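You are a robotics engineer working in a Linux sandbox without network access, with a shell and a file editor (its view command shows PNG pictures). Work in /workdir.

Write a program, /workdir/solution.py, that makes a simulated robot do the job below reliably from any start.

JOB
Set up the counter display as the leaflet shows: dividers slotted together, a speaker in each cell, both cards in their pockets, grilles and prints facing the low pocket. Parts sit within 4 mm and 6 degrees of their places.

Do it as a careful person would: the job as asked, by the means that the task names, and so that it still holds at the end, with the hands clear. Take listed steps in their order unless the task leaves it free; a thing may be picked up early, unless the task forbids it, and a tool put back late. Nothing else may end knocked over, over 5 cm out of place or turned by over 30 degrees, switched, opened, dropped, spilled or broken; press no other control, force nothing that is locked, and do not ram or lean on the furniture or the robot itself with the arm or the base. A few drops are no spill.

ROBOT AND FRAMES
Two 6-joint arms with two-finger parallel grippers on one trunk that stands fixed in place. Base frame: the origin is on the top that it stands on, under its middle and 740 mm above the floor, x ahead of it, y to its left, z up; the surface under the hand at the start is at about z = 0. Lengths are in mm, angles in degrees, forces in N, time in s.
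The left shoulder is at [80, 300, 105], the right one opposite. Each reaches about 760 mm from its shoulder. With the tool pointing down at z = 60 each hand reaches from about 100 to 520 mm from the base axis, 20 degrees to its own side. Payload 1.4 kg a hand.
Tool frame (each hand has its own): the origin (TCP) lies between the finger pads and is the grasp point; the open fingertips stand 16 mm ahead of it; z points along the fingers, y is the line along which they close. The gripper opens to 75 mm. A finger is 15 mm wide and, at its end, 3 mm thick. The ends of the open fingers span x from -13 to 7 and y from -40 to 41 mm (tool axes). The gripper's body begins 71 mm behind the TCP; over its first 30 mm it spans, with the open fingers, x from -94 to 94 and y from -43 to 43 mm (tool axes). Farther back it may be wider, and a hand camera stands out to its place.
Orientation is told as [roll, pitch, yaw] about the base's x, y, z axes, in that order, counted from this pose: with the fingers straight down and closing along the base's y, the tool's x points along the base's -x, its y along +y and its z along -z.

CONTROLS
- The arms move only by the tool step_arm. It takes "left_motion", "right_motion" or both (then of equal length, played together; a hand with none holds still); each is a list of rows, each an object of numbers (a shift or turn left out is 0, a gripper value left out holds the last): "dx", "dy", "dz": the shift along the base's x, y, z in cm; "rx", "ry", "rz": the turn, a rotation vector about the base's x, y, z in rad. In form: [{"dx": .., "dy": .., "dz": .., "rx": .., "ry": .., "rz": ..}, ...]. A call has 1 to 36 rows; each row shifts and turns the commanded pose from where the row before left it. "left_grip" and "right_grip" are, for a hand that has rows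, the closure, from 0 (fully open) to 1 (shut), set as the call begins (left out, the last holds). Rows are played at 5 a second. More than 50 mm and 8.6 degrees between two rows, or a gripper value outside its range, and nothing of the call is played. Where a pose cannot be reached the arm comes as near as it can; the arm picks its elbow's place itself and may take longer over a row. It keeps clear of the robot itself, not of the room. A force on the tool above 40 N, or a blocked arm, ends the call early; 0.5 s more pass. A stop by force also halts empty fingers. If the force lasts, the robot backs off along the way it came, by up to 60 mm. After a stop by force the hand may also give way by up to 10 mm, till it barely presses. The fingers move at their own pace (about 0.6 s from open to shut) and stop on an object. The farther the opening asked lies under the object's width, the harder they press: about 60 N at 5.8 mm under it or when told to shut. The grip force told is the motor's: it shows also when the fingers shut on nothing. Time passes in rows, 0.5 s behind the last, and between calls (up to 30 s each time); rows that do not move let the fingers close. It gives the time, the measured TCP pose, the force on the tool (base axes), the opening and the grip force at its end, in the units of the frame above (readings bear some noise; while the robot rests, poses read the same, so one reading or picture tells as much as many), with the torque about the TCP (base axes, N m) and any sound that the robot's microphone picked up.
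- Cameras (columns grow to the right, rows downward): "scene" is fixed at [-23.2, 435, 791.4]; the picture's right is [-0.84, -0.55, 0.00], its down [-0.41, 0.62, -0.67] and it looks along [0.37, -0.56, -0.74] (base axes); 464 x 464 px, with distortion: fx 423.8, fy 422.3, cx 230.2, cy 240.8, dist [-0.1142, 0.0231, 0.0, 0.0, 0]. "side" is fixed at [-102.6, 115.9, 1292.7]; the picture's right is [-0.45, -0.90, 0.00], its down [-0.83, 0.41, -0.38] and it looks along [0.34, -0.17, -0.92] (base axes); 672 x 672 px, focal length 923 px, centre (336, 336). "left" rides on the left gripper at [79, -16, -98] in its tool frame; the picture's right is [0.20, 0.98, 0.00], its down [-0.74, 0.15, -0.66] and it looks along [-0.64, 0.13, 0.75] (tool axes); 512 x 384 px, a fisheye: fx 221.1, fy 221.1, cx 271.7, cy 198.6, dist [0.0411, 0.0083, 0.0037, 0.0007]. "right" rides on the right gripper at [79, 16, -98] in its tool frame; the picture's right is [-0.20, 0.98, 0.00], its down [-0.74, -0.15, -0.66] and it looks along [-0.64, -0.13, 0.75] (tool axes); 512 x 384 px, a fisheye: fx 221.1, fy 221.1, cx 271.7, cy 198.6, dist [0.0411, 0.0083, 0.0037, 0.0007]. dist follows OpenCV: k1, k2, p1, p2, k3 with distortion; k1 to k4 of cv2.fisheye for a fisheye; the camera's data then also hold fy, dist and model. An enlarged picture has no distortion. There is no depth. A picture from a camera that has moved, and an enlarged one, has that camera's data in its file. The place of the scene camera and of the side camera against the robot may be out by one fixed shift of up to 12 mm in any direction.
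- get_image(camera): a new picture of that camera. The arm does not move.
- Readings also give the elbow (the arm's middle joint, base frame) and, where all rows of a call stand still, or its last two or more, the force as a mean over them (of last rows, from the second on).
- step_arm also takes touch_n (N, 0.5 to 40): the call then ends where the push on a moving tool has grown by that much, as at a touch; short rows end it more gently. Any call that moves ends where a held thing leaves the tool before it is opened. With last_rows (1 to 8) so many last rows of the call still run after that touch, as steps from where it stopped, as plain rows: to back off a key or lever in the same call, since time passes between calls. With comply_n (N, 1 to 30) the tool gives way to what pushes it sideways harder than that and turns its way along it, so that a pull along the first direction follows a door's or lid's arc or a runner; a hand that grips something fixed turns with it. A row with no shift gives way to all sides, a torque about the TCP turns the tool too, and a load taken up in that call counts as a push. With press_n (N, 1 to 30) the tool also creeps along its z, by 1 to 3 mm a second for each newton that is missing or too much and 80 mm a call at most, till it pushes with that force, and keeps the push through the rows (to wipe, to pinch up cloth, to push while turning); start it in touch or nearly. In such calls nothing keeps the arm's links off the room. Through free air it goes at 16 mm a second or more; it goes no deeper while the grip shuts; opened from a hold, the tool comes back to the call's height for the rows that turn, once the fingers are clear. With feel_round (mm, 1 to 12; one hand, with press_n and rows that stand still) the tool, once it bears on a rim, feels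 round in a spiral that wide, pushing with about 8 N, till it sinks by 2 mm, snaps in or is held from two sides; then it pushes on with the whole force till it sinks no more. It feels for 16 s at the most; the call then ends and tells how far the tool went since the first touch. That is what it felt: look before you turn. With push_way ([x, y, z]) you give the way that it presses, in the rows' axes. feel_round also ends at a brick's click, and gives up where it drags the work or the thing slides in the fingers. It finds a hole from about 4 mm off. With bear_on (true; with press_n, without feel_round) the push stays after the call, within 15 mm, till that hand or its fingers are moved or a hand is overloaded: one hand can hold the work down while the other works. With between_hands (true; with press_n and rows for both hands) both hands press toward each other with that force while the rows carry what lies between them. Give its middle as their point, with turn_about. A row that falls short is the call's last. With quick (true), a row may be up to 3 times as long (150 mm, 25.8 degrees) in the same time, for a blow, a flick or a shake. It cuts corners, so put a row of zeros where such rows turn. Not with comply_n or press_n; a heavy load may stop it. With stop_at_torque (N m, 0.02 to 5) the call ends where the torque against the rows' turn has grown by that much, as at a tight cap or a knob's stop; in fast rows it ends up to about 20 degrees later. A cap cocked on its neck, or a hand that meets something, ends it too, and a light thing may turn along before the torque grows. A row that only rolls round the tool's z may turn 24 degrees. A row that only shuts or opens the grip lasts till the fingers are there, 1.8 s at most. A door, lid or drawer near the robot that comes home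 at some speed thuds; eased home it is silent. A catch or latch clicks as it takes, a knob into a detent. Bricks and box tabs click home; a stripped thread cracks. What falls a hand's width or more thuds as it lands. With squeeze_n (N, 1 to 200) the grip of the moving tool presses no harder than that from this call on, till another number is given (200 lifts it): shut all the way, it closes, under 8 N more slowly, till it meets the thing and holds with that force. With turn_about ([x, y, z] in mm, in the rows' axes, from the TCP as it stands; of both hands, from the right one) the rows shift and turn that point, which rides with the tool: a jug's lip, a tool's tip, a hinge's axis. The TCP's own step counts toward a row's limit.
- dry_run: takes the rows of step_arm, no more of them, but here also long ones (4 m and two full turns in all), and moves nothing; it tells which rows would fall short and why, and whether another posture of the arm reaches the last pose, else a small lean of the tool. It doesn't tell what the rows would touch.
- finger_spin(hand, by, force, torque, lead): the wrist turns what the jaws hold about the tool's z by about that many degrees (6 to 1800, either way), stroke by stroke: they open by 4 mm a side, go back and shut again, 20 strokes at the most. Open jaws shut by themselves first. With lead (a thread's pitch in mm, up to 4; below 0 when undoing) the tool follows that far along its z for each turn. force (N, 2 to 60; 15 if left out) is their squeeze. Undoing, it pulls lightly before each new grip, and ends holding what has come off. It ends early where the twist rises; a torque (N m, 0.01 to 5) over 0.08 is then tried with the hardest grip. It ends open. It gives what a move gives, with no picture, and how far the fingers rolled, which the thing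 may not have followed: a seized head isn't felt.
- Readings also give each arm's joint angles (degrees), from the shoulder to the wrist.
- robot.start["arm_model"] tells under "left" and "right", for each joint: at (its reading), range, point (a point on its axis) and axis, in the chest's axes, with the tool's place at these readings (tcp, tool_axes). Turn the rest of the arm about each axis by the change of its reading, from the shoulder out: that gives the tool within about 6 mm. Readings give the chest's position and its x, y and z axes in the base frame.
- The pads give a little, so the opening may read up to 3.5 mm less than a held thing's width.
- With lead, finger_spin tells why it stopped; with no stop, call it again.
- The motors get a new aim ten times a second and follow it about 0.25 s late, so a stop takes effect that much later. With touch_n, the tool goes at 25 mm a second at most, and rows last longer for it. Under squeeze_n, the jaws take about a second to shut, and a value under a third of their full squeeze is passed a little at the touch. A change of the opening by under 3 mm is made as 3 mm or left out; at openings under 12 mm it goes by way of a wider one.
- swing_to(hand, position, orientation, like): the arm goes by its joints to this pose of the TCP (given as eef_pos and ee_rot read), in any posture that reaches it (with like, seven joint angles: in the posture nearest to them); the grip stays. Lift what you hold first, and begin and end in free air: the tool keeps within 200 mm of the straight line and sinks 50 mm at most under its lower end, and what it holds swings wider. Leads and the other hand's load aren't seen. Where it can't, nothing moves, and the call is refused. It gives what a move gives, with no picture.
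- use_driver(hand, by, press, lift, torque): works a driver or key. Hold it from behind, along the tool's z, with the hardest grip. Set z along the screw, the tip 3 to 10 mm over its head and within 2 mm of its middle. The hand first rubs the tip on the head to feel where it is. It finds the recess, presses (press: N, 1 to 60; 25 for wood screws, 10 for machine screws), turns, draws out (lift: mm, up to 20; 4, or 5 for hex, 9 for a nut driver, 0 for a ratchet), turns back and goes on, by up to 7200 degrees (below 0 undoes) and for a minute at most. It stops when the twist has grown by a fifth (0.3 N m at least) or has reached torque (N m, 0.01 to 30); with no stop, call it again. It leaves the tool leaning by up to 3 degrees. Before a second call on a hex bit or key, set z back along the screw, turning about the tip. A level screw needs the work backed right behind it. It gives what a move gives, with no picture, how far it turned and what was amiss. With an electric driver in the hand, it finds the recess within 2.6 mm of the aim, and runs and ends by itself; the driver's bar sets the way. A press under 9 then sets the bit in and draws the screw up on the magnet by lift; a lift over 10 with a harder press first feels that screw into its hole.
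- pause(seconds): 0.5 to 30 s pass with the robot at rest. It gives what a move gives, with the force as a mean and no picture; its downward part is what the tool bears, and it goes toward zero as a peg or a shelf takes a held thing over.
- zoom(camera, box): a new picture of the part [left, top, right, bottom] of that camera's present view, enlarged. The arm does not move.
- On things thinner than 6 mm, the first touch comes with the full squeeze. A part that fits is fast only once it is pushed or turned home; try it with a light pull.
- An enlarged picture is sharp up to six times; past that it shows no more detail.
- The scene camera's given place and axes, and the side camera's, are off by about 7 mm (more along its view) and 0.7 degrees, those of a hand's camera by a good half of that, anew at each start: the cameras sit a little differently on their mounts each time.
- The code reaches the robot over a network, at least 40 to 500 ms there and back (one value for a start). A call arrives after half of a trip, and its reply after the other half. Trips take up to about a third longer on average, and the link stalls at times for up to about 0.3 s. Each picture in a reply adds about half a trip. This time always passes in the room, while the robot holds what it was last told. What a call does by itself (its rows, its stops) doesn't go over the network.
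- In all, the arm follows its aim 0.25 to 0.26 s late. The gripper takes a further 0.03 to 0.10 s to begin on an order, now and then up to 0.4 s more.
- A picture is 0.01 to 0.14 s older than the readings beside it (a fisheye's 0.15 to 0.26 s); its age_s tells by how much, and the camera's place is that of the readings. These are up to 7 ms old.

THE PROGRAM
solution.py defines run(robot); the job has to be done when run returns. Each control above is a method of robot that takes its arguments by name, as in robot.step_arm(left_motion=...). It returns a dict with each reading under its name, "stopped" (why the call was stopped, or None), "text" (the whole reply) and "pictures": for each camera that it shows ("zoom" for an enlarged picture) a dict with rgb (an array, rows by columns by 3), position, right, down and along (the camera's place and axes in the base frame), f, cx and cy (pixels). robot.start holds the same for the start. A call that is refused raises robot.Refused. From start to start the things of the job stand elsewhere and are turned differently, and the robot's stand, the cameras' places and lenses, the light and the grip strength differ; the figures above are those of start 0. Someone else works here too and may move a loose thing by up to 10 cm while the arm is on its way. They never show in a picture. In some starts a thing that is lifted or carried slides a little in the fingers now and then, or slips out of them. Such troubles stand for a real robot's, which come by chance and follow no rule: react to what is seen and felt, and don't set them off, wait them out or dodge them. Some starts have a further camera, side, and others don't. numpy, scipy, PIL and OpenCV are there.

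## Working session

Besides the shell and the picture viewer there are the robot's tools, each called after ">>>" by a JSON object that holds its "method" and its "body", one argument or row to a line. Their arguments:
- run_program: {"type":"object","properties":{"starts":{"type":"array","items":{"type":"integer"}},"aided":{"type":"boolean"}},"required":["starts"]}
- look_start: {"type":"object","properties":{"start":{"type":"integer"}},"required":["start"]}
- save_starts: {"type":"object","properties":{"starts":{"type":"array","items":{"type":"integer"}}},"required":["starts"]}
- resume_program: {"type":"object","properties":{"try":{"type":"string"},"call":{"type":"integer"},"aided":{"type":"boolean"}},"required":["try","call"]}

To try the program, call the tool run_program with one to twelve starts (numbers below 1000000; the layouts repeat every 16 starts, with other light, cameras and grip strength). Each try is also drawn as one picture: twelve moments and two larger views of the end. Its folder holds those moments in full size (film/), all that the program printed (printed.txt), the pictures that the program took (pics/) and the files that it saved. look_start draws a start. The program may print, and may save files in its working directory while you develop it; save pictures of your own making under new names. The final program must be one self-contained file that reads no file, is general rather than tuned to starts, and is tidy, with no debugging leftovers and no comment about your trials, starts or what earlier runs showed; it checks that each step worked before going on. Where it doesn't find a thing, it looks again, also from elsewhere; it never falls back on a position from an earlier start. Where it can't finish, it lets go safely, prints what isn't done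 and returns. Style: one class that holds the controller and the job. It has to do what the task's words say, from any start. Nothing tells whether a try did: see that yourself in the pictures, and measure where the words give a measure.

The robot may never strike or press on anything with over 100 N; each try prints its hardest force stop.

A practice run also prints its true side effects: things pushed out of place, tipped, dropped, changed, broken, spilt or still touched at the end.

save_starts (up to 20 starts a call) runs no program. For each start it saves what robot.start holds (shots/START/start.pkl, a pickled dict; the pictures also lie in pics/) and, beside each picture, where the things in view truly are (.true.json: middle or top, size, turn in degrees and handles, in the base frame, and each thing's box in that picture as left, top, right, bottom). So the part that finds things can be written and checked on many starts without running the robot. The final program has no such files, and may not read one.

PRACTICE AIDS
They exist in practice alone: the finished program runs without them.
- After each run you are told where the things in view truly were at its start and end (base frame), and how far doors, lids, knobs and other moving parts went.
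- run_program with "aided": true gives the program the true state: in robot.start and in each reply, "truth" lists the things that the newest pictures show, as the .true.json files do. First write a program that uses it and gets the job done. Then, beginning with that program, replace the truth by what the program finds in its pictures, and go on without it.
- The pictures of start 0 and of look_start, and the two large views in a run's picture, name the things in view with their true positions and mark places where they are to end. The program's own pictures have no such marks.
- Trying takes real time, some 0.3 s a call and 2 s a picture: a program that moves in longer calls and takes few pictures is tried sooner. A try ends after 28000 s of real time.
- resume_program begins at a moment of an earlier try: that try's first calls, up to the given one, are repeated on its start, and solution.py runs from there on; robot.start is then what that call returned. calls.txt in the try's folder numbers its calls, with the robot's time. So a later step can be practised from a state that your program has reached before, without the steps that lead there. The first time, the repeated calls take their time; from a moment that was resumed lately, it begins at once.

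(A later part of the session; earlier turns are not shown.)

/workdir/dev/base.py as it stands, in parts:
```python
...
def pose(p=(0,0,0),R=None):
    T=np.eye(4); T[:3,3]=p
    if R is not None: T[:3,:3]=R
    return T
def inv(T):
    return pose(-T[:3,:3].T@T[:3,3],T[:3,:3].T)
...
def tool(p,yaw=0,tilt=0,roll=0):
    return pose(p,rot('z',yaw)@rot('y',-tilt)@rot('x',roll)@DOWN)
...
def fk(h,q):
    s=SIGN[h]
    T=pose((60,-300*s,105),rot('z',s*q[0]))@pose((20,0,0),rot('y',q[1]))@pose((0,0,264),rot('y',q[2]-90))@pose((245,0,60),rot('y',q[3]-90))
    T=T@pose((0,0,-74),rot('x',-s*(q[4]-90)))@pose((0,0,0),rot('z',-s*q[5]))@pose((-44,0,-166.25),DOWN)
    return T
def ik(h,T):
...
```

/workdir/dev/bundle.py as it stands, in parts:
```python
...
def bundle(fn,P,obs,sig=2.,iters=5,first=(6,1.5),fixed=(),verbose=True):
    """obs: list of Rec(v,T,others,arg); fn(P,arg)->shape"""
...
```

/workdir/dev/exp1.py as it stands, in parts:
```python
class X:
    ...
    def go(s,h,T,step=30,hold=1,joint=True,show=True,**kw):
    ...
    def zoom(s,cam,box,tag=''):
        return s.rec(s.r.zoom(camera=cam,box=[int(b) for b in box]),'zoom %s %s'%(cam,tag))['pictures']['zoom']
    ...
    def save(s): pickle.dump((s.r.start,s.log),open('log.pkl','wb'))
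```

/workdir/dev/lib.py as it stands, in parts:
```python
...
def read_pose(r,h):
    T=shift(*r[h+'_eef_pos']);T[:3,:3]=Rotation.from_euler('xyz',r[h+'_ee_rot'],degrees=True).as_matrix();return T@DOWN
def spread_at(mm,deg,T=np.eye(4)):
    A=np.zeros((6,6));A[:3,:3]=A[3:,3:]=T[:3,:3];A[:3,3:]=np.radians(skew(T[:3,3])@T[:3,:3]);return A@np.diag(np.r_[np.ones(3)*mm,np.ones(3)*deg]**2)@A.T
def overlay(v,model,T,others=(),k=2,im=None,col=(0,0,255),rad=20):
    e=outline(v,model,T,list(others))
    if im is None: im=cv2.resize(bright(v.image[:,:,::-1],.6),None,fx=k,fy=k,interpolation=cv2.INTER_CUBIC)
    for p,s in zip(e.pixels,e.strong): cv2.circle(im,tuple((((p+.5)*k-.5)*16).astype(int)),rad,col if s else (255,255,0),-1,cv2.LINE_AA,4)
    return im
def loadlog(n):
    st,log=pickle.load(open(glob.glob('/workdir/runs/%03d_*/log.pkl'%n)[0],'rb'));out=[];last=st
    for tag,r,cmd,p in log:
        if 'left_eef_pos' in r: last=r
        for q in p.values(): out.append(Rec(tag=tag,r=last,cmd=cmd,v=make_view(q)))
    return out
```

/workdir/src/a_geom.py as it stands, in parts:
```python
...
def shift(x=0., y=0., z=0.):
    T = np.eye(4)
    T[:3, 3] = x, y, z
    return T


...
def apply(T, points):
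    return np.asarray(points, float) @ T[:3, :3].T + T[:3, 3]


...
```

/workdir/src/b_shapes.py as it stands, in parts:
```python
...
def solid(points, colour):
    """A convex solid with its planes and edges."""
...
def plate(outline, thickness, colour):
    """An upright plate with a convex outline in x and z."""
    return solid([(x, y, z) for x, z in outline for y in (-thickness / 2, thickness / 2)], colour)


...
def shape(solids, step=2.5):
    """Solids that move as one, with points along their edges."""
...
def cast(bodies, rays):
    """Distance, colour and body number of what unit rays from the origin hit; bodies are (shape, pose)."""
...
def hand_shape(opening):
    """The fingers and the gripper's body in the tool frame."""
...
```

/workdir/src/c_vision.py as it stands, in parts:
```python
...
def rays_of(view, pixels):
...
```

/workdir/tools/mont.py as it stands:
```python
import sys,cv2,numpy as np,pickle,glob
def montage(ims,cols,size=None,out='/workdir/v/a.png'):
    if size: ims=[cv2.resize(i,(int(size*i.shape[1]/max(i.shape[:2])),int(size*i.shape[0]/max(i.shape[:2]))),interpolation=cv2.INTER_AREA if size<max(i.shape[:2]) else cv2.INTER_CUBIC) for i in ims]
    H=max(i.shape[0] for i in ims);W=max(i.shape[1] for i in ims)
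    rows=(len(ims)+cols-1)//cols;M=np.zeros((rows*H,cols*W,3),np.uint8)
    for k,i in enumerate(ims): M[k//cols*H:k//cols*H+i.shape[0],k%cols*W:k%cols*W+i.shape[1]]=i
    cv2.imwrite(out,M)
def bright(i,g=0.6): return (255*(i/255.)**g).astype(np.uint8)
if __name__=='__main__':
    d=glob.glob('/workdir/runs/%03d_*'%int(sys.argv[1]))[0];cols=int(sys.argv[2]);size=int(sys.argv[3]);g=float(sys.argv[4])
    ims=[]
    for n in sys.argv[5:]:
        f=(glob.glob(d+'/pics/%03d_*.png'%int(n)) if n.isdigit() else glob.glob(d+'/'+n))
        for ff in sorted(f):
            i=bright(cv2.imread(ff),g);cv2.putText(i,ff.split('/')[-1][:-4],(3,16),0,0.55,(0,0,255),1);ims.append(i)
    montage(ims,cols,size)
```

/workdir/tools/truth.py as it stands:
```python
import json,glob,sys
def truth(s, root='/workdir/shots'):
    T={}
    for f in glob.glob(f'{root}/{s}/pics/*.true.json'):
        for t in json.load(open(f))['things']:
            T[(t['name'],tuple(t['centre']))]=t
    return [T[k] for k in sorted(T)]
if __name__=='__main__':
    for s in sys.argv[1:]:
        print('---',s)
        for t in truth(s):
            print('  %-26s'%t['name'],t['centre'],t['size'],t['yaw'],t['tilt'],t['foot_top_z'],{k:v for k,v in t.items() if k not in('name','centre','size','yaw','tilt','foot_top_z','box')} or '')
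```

View /workdir/v/a.png

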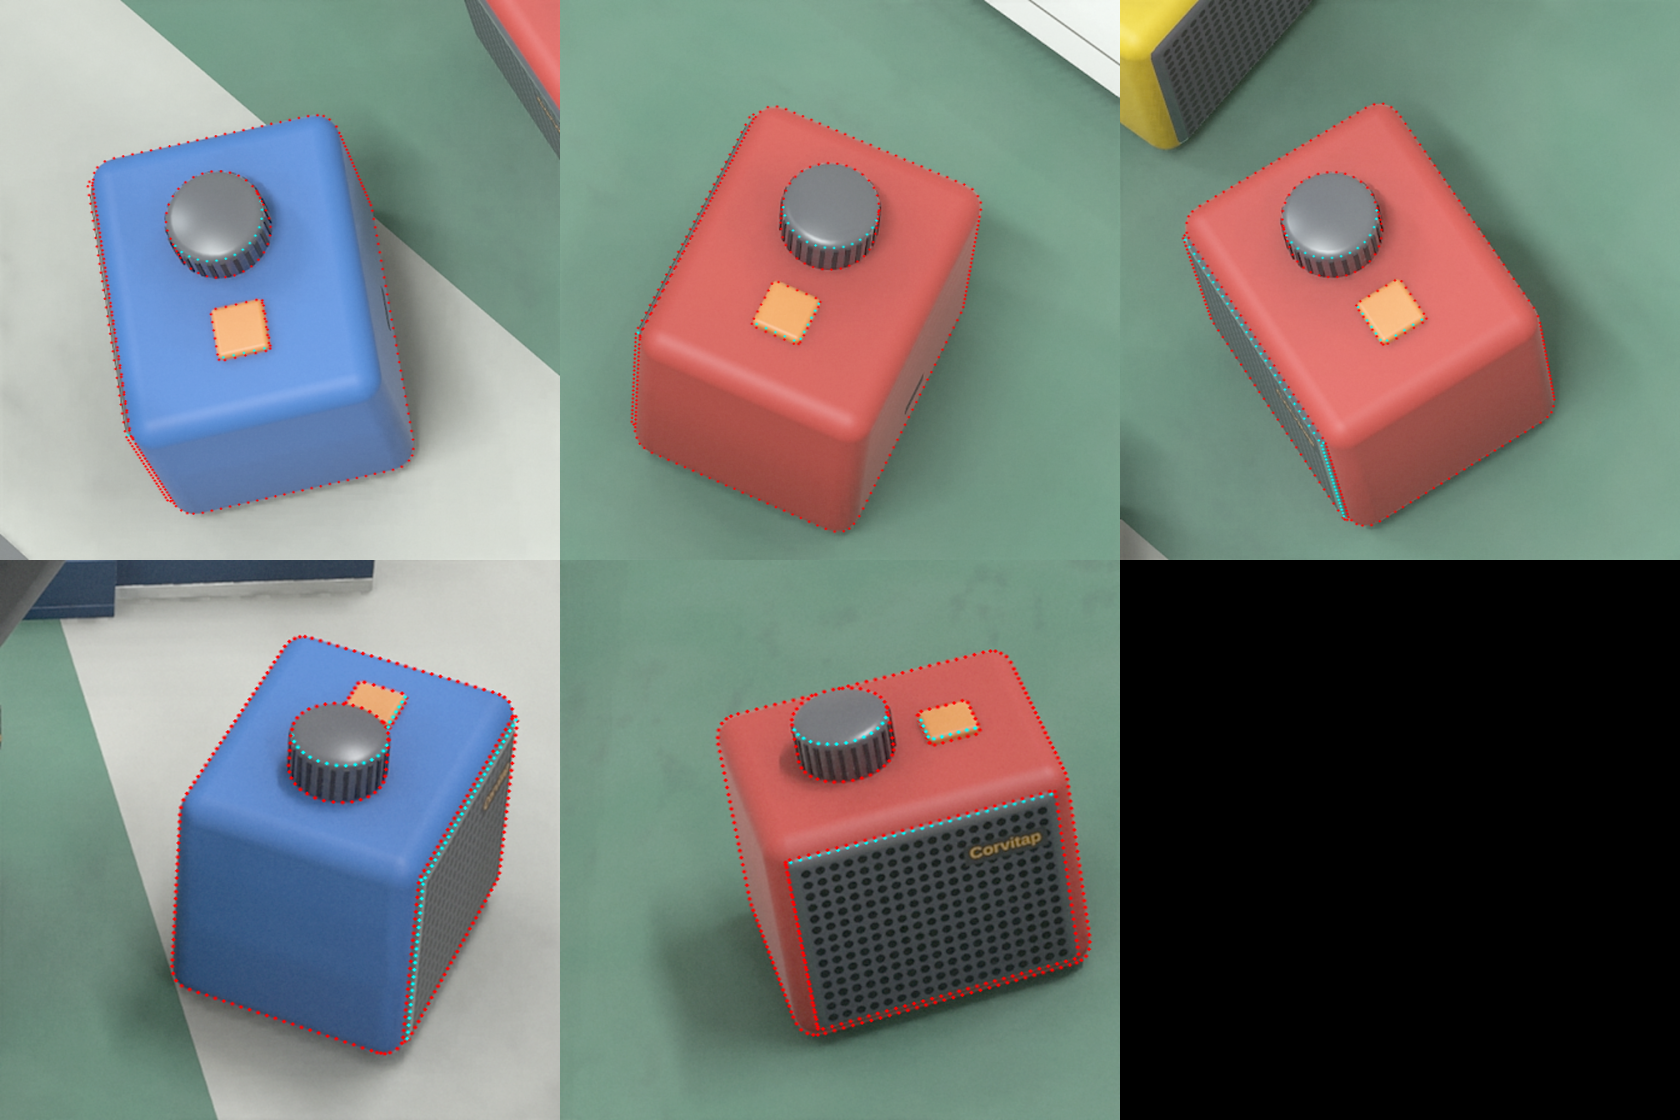

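```bash
cd /workdir
python3 tools/mont.py 6 3 640 0.5 38 39 40 44 45 46
```

```text
(no output)
```

View /workdir/v/a.png

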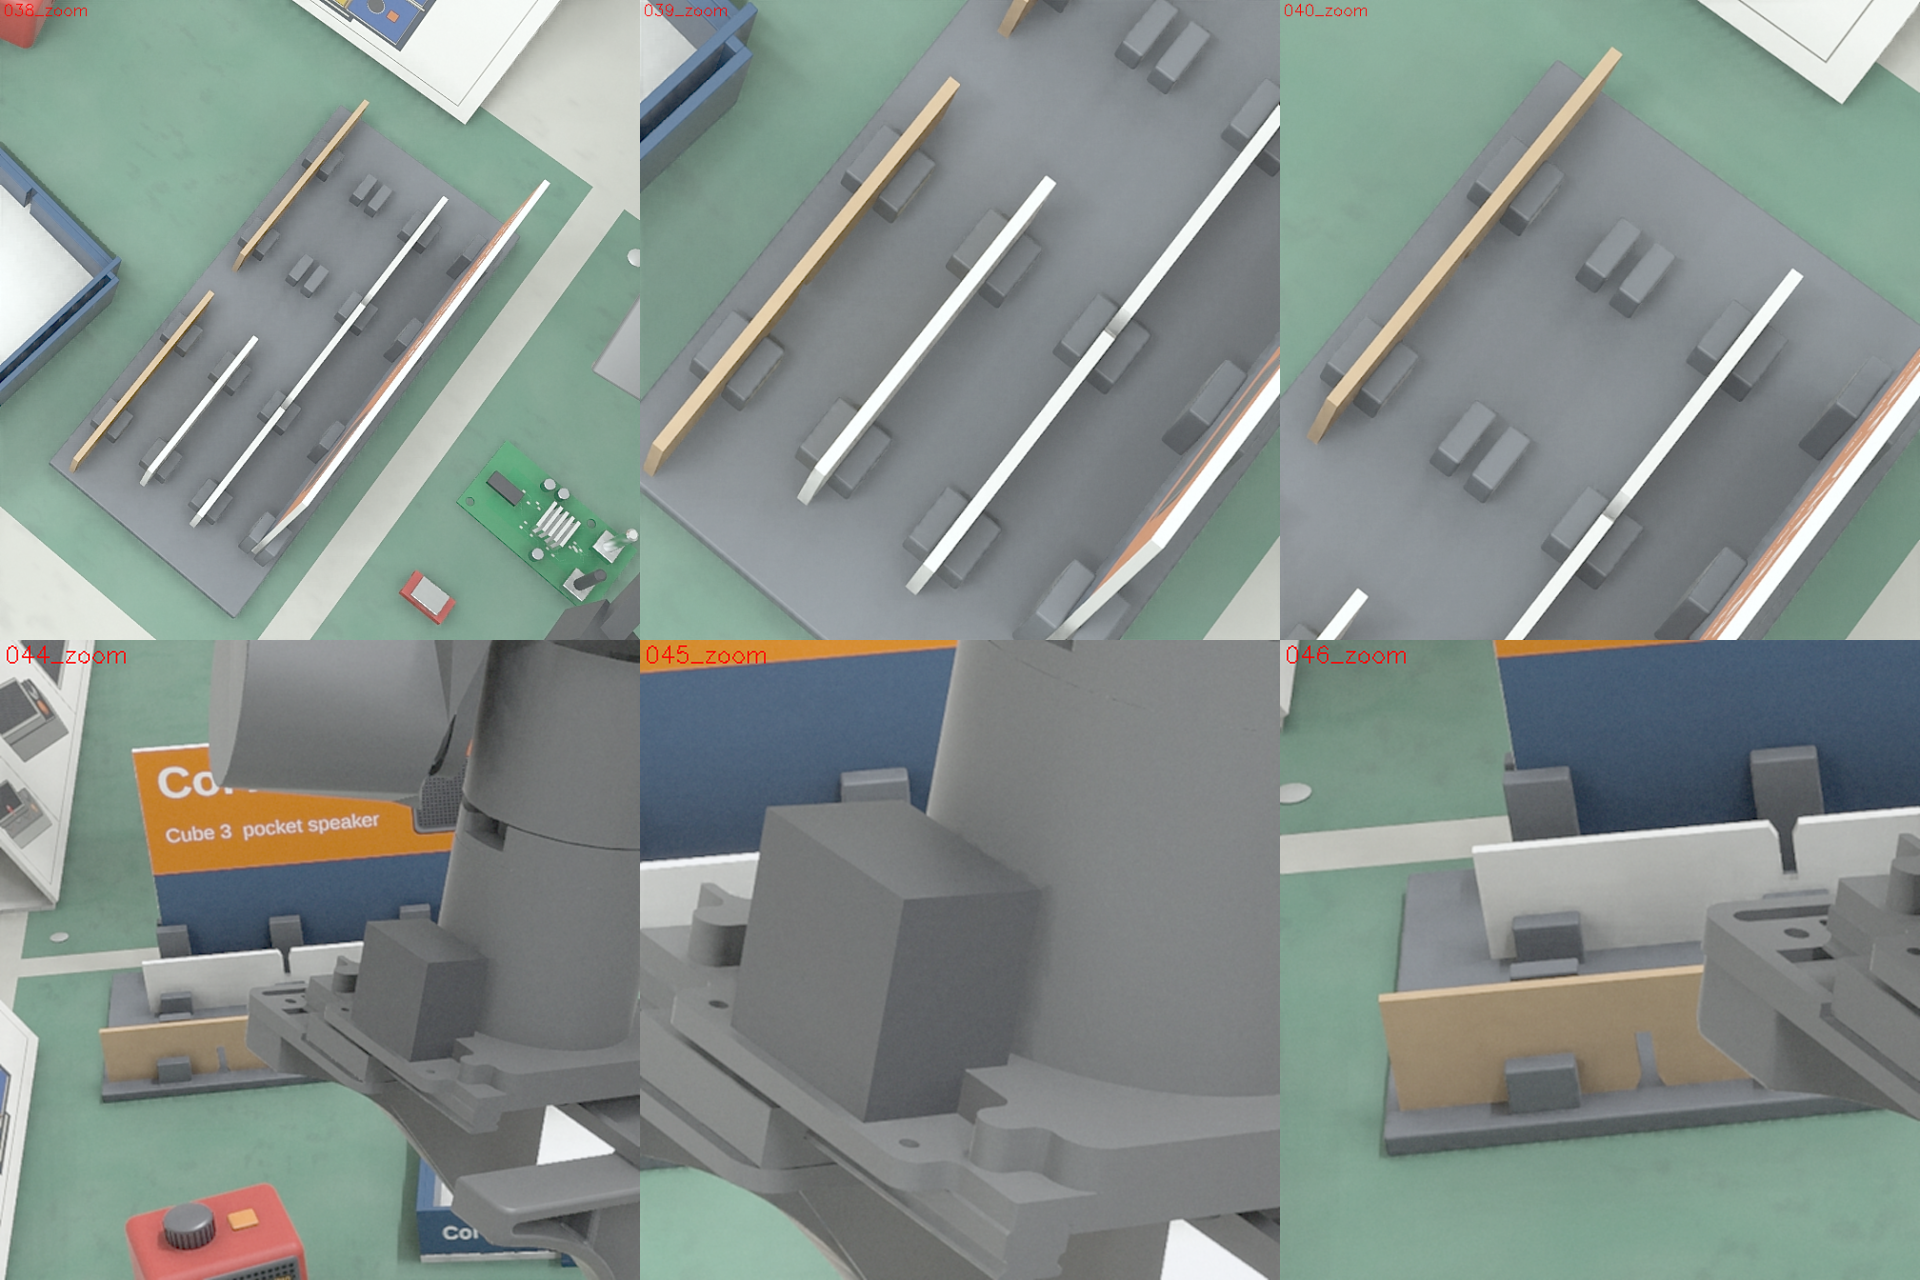

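```bash
cd /workdir; python3 tools/mont.py 6 3 560 0.6 $(seq 137 150); python3 - <<'EOF'
exec(open('/workdir/dev/lib.py').read())
for n in (2,5,6):
    L=loadlog(n) if n>2 else []
    print(n,[(i,o.tag) for i,o in enumerate(L) if 'rack' in o.tag])
EOF
```

```text
2 []
5 [(6, 'zoom side rack'), (13, 'zoom scene rack')]
6 [(21, 'zoom side rack'), (22, 'zoom side rack'), (23, 'zoom side rack'), (27, 'zoom scene rack'), (28, 'zoom scene rack'), (29, 'zoom scene rack'), (65, 'zoom right rack'), (66, 'zoom right rack'), (67, 'zoom right rack'), (68, 'zoom right rack'), (69, 'zoom right rack'), (70, 'zoom right rack')]
```

View /workdir/v/a.png

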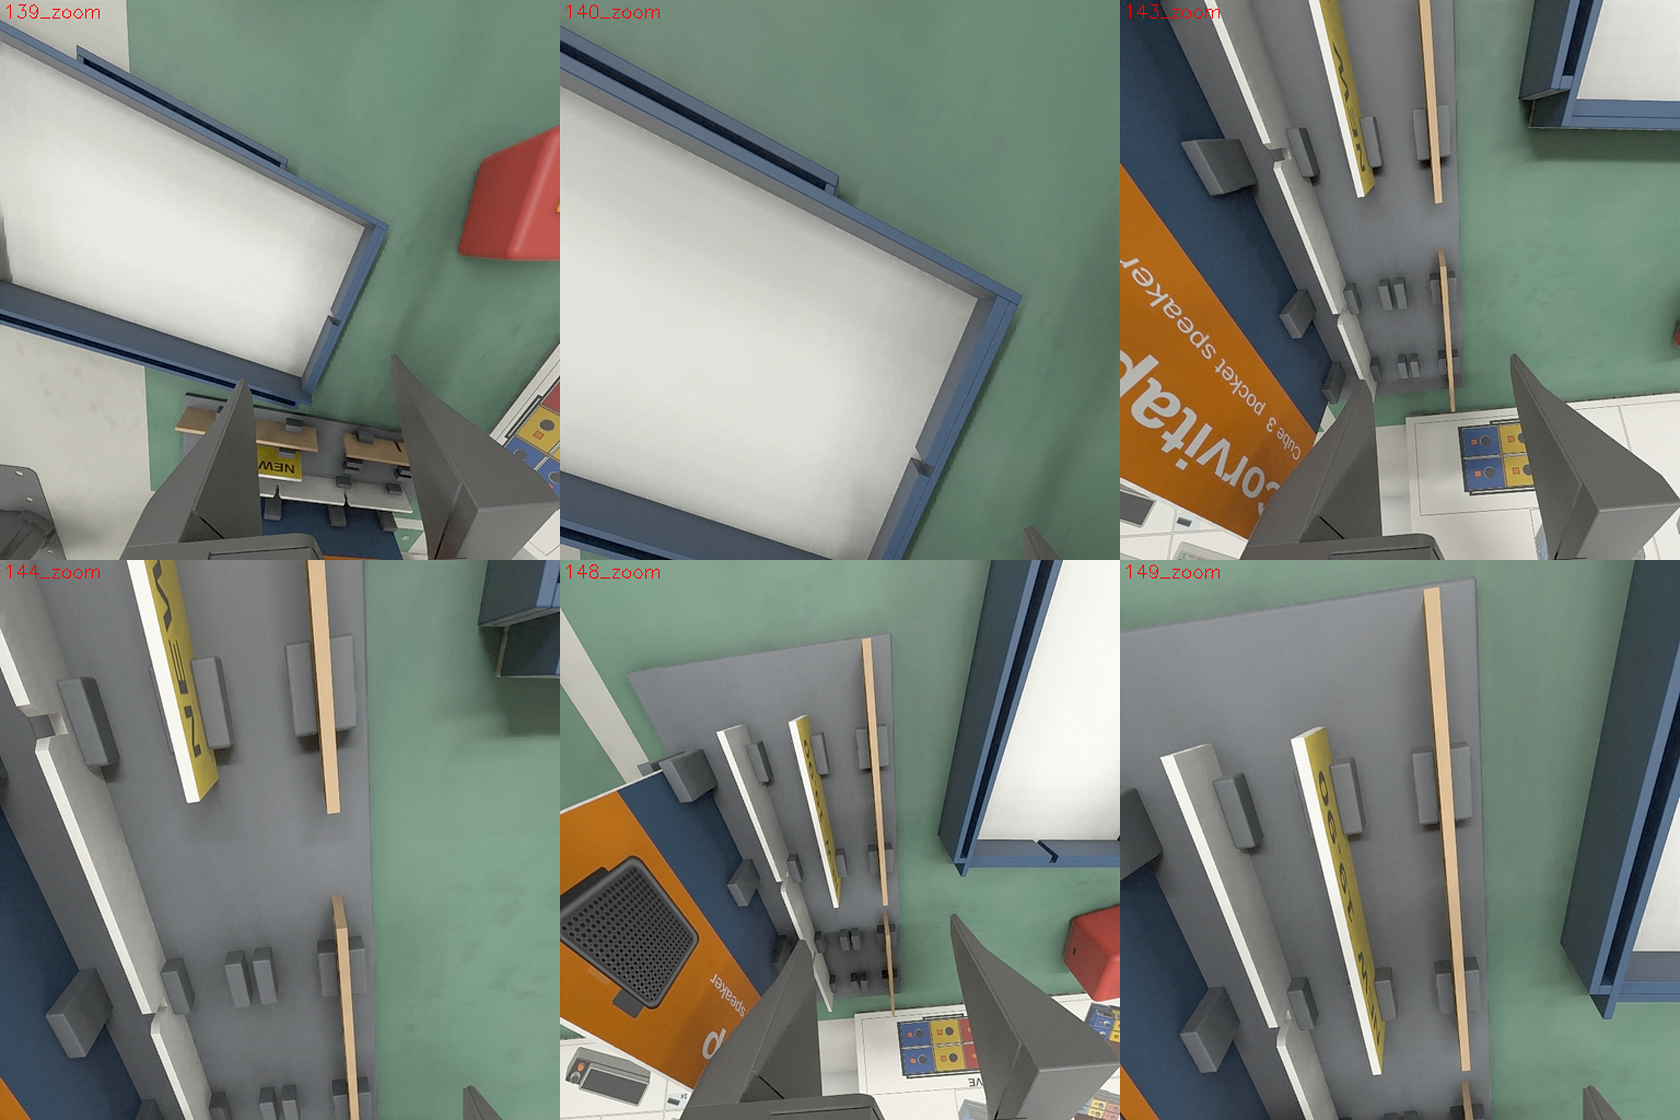

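```bash
cd /workdir; cat > dev/geo_rack.py <<'EOF'
exec(open('/workdir/dev/lib.py').read());exec(open('/workdir/dev/bundle.py').read())
def moved(parts,T): 
    return [solid(apply(T,[p for e in s.edges for p in e[:2]]),s.colour) for s in parts]
def slotted(half,slots,p,col,up):
    z=(lambda v:v) if up else (lambda v:30-v)
    parts=[box((-half,half),(-1.5,1.5),(z(0),z(p.sd)),col)];ends=[None]+list(slots)+[None]
    for a,b in zip(ends,ends[1:]):
        L=[(-half,p.sd),(-half,30)] if a is None else [(a+p.sw,p.sd),(a+p.sw,30-p.ch),(a+p.sw+p.cw,30)]
        R=[(half,p.sd),(half,30)] if b is None else [(b-p.sw,p.sd),(b-p.sw,30-p.ch),(b-p.sw-p.cw,30)]
        parts.append(plate([(x,z(v)) for x,v in L+R],3,col))
    return parts
def rack(P,_):
    p=Rec(**P);parts=[box((p.x0,p.x1),(p.y0,p.y1),(0,6),SLATE)]
    for y,xs,top in((48,(-p.s2,-p.s1,p.s1,p.s2),p.ct),(16,(-p.p2,-p.p1,p.p1,p.p2),p.ct),(-16,(-p.l2,-p.l1,p.l1,p.l2),p.ct),(-48,(-p.h2,-p.h1,p.h1,p.h2),p.ht)):
        parts+=[box((x-p.cl,x+p.cl),(y+s*p.g0,y+s*p.g1),(6,top),SLATE) for x in xs for s in(-1,1)]
    for s in(-1,1): parts+=moved(slotted(p.sh,[0],p,BROWN,False),shift(s*p.sx,48,6))
    parts+=moved(slotted(p.lh,[-p.slot,p.slot],p,WHITE,True),shift(0,-16,6))
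    parts+=[box((p.px-p.ph,p.px+p.ph),(14.5,17.4),(6,42),WHITE),box((p.px-p.ph,p.px+p.ph),(17.4,17.5),(6,42),GOLD)]
    parts+=[box((-100,100),(-49.5,-46.6),(6,141),WHITE),box((-100,100),(-46.6,-46.5),(6,6+p.band),NAVY),box((-100,100),(-46.6,-46.5),(6+p.band,141),ORANGE)]
    return shape(parts,2.)
P=dict(x0=-130,x1=130,y0=-60,y1=60,s1=38,s2=100,p1=35,p2=95,l1=32,l2=95,h1=32,h2=95,ct=16,ht=30,cl=8,g0=2,g1=8,sh=57.5,sx=71,lh=110,slot=35.9,px=-65,ph=45,band=75,sd=15,sw=2.1,ch=3,cw=1.5)
L=loadlog(6);W=shift(365,-140,0);H=hand_shape(75);obs=[]
for i in (21,22,23,29,65,67,68,69,70):
    o=L[i];oth=[(H,inv(o.v.pose)@read_pose(o.r,'right'))] if 'right' in o.tag else []
    obs.append(Rec(v=o.v,T=inv(o.v.pose)@W,others=oth,arg=0))
M=rack(P,0)
if __name__=='__main__':
  for o in obs:
    f=fit([o.v],M,o.T,spread_at(10,2.5 if o.others else .7),o.others)
    if f: o.T=f.pose;print(f.share)
  montage([overlay(o.v,M,o.T,o.others,k=1,rad=12) for o in obs],3,600)
  pickle.dump([o.T for o in obs],open('v/rackT.pkl','wb'))
EOF
python3 dev/geo_rack.py
```

```text
0.9393485585922875
0.9453015427769986
0.8962566844919786
0.6020583190394511
0.5181711606096131
0.7578864353312302
0.8538812785388128
0.7697179044329303
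0.8436123348017621
```

View /workdir/v/a.png

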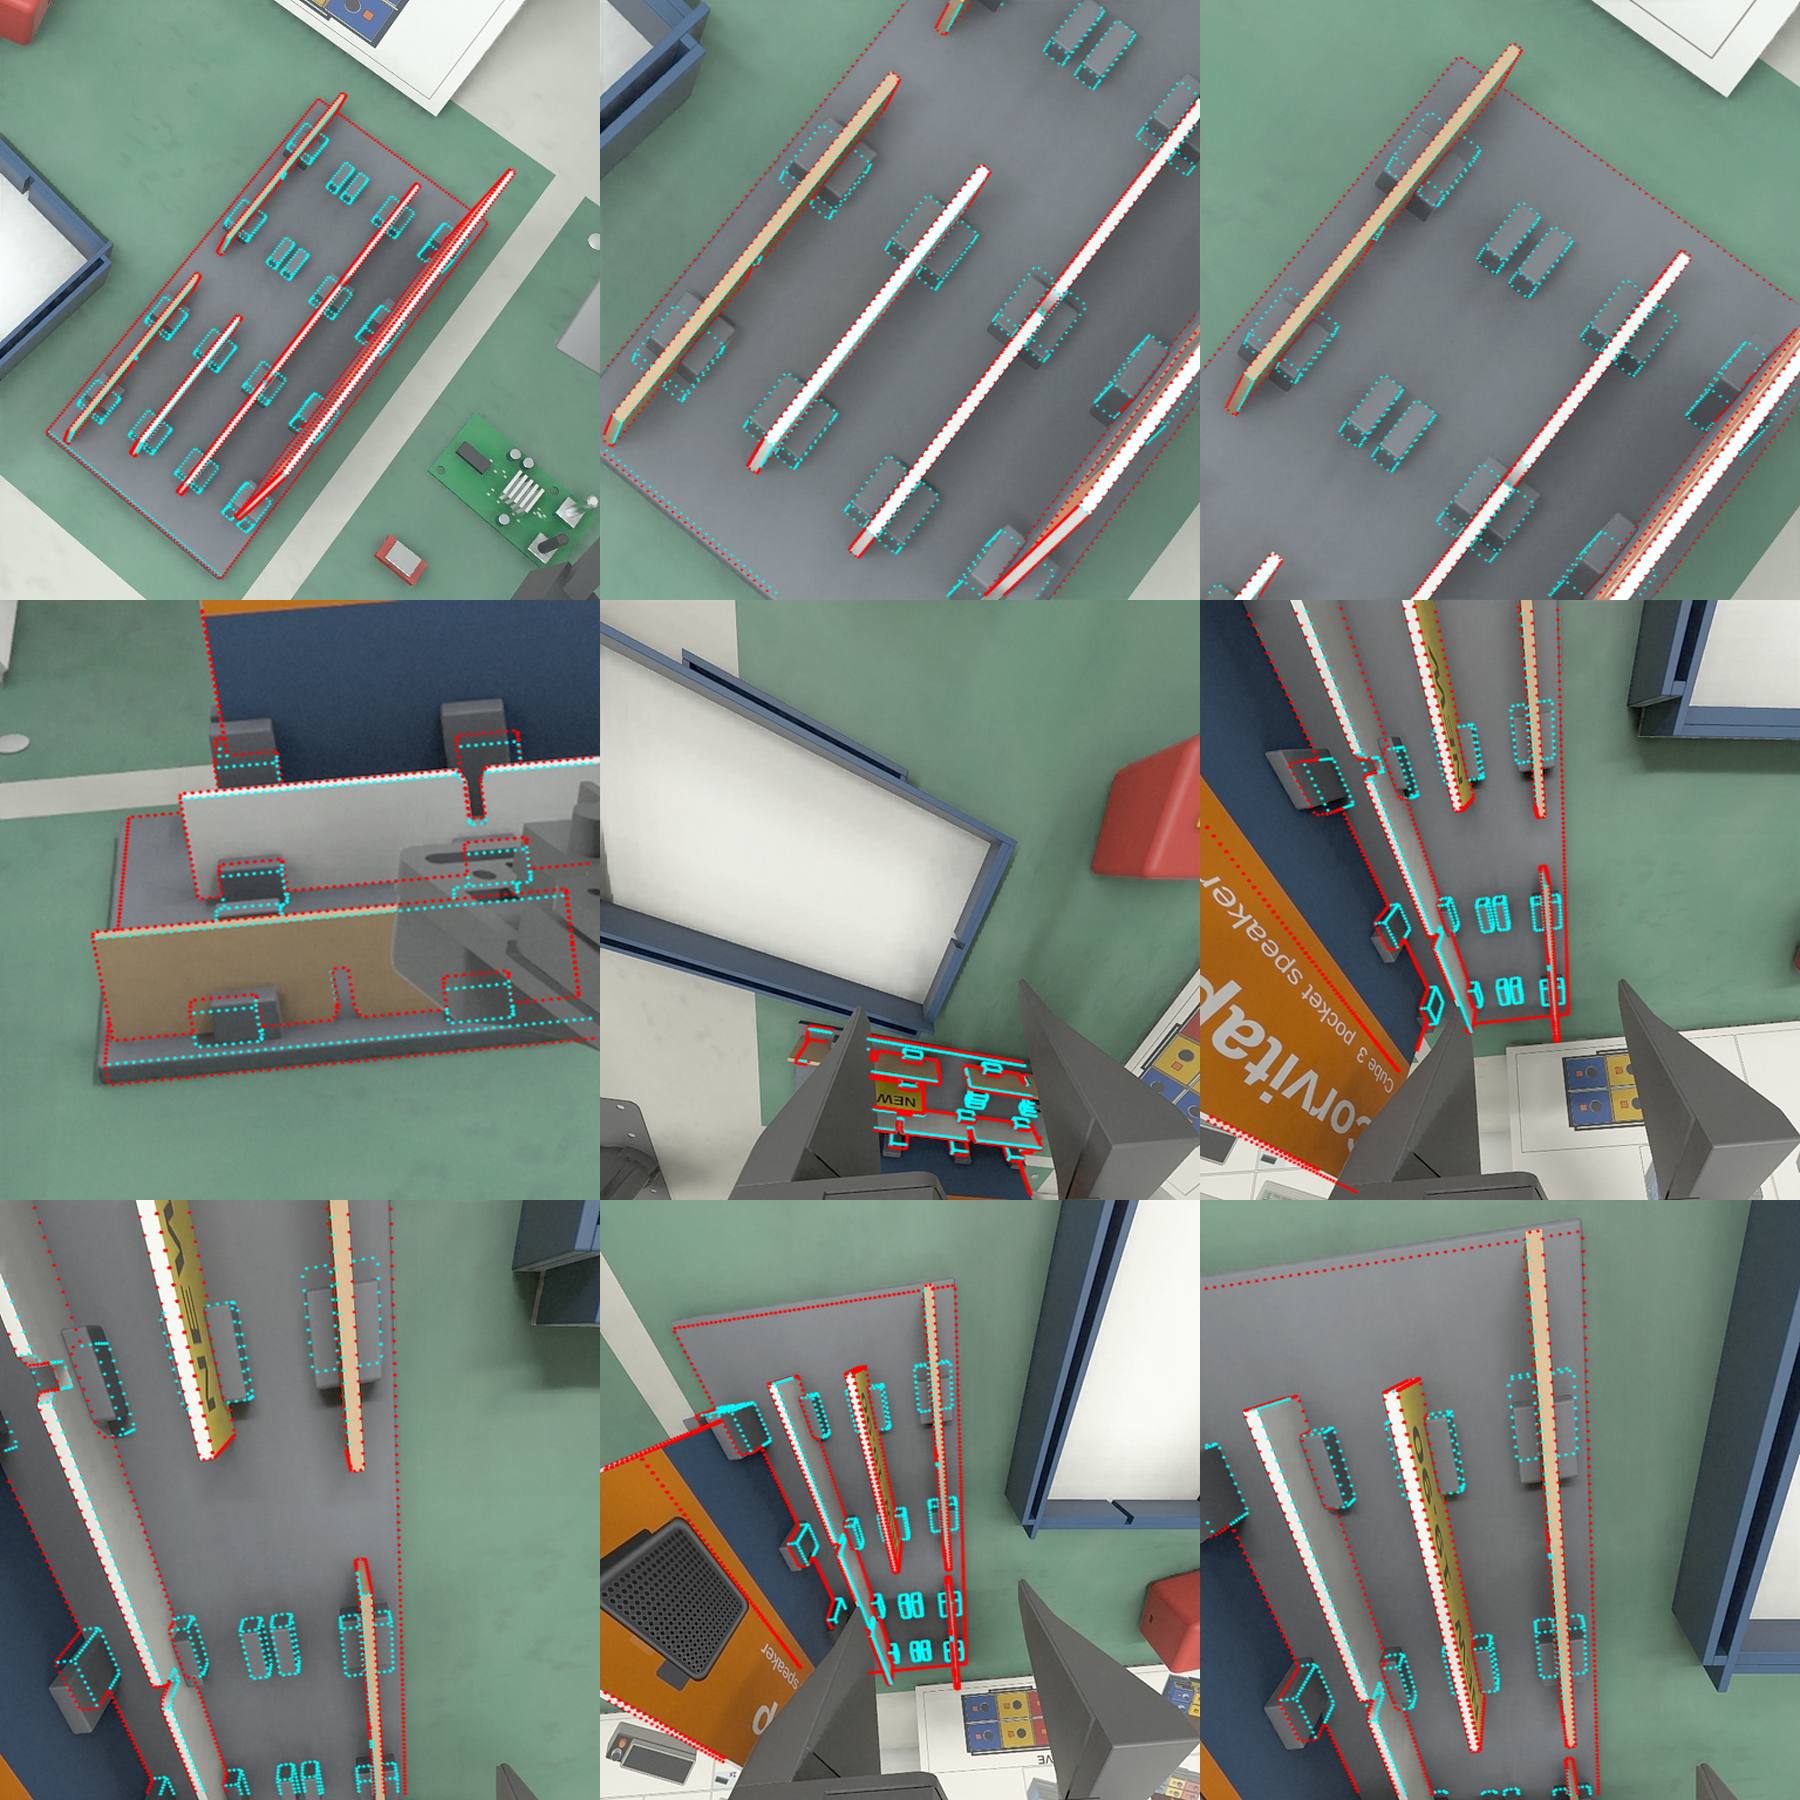

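```bash
cd /workdir; cat > dev/geo_rack2.py <<'EOF'
src=open('/workdir/dev/geo_rack.py').read().split("if __name__")[0];exec(src)
for o,T in zip(obs,pickle.load(open('v/rackT.pkl','rb'))): o.T=T
obs.pop(4)
P.update(x0=-131.5,x1=131.5,s1=35,s2=95,l1=35,h1=35,ht=40,ct=17,band=65,g1=7.5)
P=bundle(rack,P,obs,iters=6,first=(1.5,.7),fixed=('lh',))
M=rack(P,0);montage([overlay(o.v,M,o.T,o.others,k=1,rad=12) for o in obs[3:6]],3,600)
for o in obs[3:]:
    px=np.stack(np.meshgrid(np.arange(4,460,4),np.arange(4,460,4)),-1).reshape(-1,2);_,c,_=cast([(M,o.T)]+o.others,rays_of(o.v,px));s=o.v.image[px[:,1],px[:,0]]
    print([(tuple(int(a) for a in u),np.median(s[(c==u).all(1)],0).astype(int).tolist()) for u in np.unique(c[~np.isnan(c[:,0])],axis=0)])
EOF
python3 dev/geo_rack2.py
```

```text
rms [0.36 0.41 0.43 0.48 0.31 0.4  0.32 0.38]
x0=-131.71(0.06) x1=131.86(0.10) y0=-59.93(0.05) y1=59.96(0.03) s1=35.03(0.10) s2=95.06(0.10) p1=35.04(0.08) p2=95.13(0.10) l1=35.07(0.08) l2=95.18(0.09) h1=35.06(0.07) h2=95.14(0.08) ct=17.68(0.10) ht=39.59(0.13) cl=7.78(0.03) g0=1.91(0.03) g1=7.80(0.03) sh=57.56(0.08) sx=71.07(0.08) slot=35.77(0.07) px=-65.07(0.06) ph=44.95(0.06) band=64.81(0.07) sd=14.70(0.30) sw=1.85(0.06) ch=3.71(0.55) cw=1.79(0.15)
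[((36, 48, 66), [18, 30, 45]), ((60, 62, 66), [52, 55, 56]), ((165, 68, 24), [147, 65, 9]), ((165, 118, 72), [80, 65, 49]), ((205, 203, 196), [116, 118, 114])]
[((36, 48, 66), [16, 24, 35]), ((60, 62, 66), [57, 58, 59]), ((62, 62, 60), [47, 45, 42]), ((135, 112, 18), [89, 75, 29]), ((165, 68, 24), [122, 50, 5]), ((165, 118, 72), [178, 141, 97]), ((205, 203, 196), [92, 92, 86])]
[((36, 48, 66), [13, 20, 29]), ((60, 62, 66), [66, 69, 70]), ((135, 112, 18), [99, 83, 32]), ((165, 118, 72), [195, 155, 107]), ((205, 203, 196), [105, 106, 100])]
[((36, 48, 66), [19, 28, 40]), ((60, 62, 66), [61, 63, 64]), ((62, 62, 60), [50, 49, 45]), ((135, 112, 18), [86, 74, 31]), ((165, 68, 24), [109, 48, 7]), ((165, 118, 72), [181, 148, 104]), ((205, 203, 196), [95, 96, 89])]
[((36, 48, 66), [15, 22, 32]), ((60, 62, 66), [66, 68, 69]), ((135, 112, 18), [94, 80, 31]), ((165, 118, 72), [198, 158, 109]), ((205, 203, 196), [99, 100, 94])]
```

View /workdir/v/a.png

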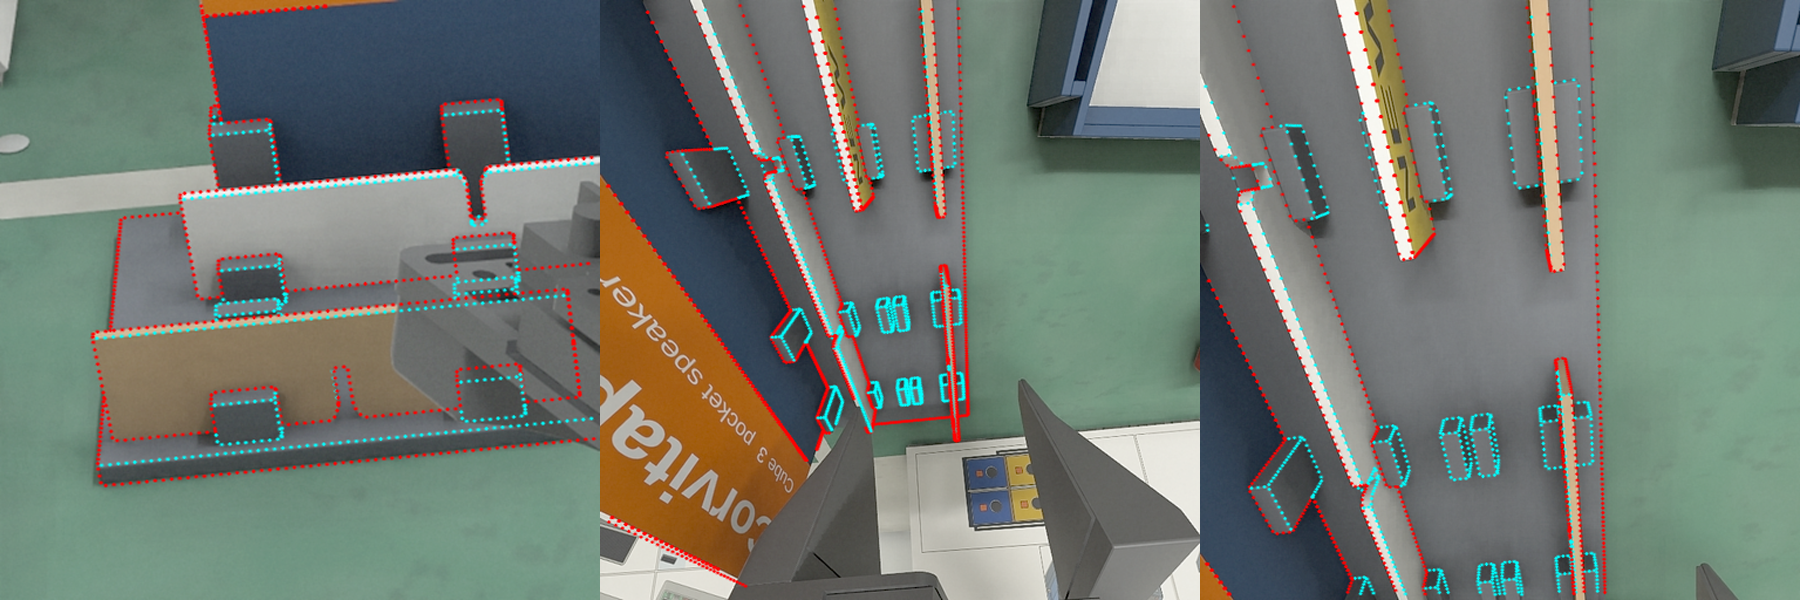

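```bash
cd /workdir
cat > dev/run3.py <<'EOF'
def run(robot):
    x=X(robot);h='right'
    try:
        x.go(h,tool((330,-250,200),10,20),show=False)
        T=tool((300,-50,75),50,0);x.go(h,T,hold=2);q0=ik(h,T);q=q0.copy();print(q0)
        for j in range(6):
            st=(.15,.35,.35,.25,.25,.25)[j]
            for s in [1]*7+[-1]*10+[1]*6:
                q[j]+=s*st;x.go(h,fk(h,q),hold=1,show=False);x.zoom(h,[110,0,410,300],'fine%d'%j)
        for g in (.5,.8,.9,.95,1,.92,1,.88,.9):
            x.go(h,x.cmd[h],hold=0,right_grip=g,show=False);print(g,x.last['clock'],x.last['right_grip_width'],x.last['right_grasp_force'])
        x.go(h,tool((250,-240,75),10,0),right_grip=1)
        for z in (40,30,25,20,15,10,5,0,-5,-10): x.go(h,tool((210,-260,z),10,0),step=10)
        x.go(h,tool((210,-260,50),10,0),step=10)
        r=x.go(h,tool((210,-260,-20),10,0),step=5,touch_n=8);print(r['text'])
        x.cmd[h]=read_pose(r,h)
        for k in range(2): x.go(h,x.cmd[h])
        x.go(h,pose((0,0,30))@x.cmd[h])
    finally: x.save()
EOF
cat dev/base.py dev/exp1.py dev/run3.py > solution.py; sed -i 's/^def run(robot):\n    x=X(robot);rng//' solution.py; cat dev/exp1.py | head -5; python3 tools/truth.py 0 | grep -v -e battery -e circuit; for s in 1 2 3 4 5 6 7 8 9 10 11 12 13 14 15; do python3 tools/truth.py $s | grep -i leaf; done
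```

```text
class X:
    def __init__(s,robot):
        s.r=robot; s.last=robot.start; s.cmd={h:read_pose(robot.start,h) for h in SIGN}; s.log=[]; s.n=0
    def rec(s,r,tag):
        s.last=r if 'left_eef_pos' in r else s.last
--- 0
  blue display tray          [246.0, -109.0, 21.0] [227.0, 136.0, 42.0] 6.0 0 [0.0, 42.0] 
  header card                [365.0, -388.0, 74.0] [200.0, 3.0, 135.0] -180.0 0 [6.0, 141.0] 
  leaflet                    [629.0, -142.0, 133.0] [420.0, 193.0, 265.0] -91.0 0 [0.0, 265.0] 
  long divider               [365.0, -356.0, 21.0] [220.0, 3.0, 30.0] -180.0 0 [6.0, 36.0] 
  price card                 [300.0, -324.0, 24.0] [90.0, 3.0, 36.0] -180.0 0 [6.0, 42.0] 
  short divider              [294.0, -292.0, 21.0] [115.0, 3.0, 30.0] -180.0 0 [6.0, 36.0] 
  short divider              [436.0, -292.0, 21.0] [115.0, 3.0, 30.0] -180.0 0 [6.0, 36.0] 
  small blue speaker         [192.0, 78.0, 34.0] [66.0, 54.0, 67.0] -34.0 0 [0.0, 67.0] 
  small blue speaker         [342.0, 51.0, 34.0] [66.0, 54.0, 67.0] -119.0 0 [0.0, 67.0] 
  small red speaker          [441.0, -190.0, 34.0] [66.0, 54.0, 67.0] -144.0 0 [0.0, 67.0] 
  small red speaker          [449.0, -83.0, 34.0] [66.0, 54.0, 67.0] -91.0 0 [0.0, 67.0] 
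  small yellow speaker       [451.0, 17.0, 34.0] [66.0, 54.0, 67.0] -70.0 0 [0.0, 67.0] 
  small yellow speaker       [530.0, 142.0, 34.0] [66.0, 54.0, 67.0] 10.0 0 [0.0, 67.0] 
  leaflet                    [630.0, -130.0, 133.0] [420.0, 193.0, 265.0] -90.0 0 [0.0, 265.0] 
  leaflet                    [616.0, -148.0, 133.0] [420.0, 193.0, 265.0] -90.0 0 [0.0, 265.0] 
  leaflet                    [629.0, -130.0, 133.0] [420.0, 193.0, 265.0] -90.0 0 [0.0, 265.0] 
  leaflet                    [629.0, -130.0, 133.0] [420.0, 193.0, 265.0] -90.0 0 [0.0, 265.0] 
  leaflet                    [499.0, 720.0, 133.0] [420.0, 193.0, 265.0] -90.0 0 [0.0, 265.0] 
  leaflet                    [629.0, -130.0, 133.0] [420.0, 193.0, 265.0] -90.0 0 [0.0, 265.0] 
  leaflet                    [627.0, -122.0, 133.0] [420.0, 193.0, 265.0] -89.0 0 [0.0, 265.0] 
  leaflet                    [630.0, -193.0, 133.0] [420.0, 193.0, 265.0] -91.0 0 [0.0, 265.0] 
  leaflet                    [501.0, -100.0, 133.0] [420.0, 193.0, 265.0] -93.0 0 [0.0, 265.0] 
  leaflet                    [621.0, -140.0, 133.0] [420.0, 193.0, 265.0] -92.0 0 [0.0, 265.0] 
  leaflet                    [628.0, -113.0, 133.0] [420.0, 193.0, 265.0] -89.0 0 [0.0, 265.0] 
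  leaflet                    [632.0, -140.0, 133.0] [420.0, 193.0, 265.0] -90.0 0 [0.0, 265.0] 
```

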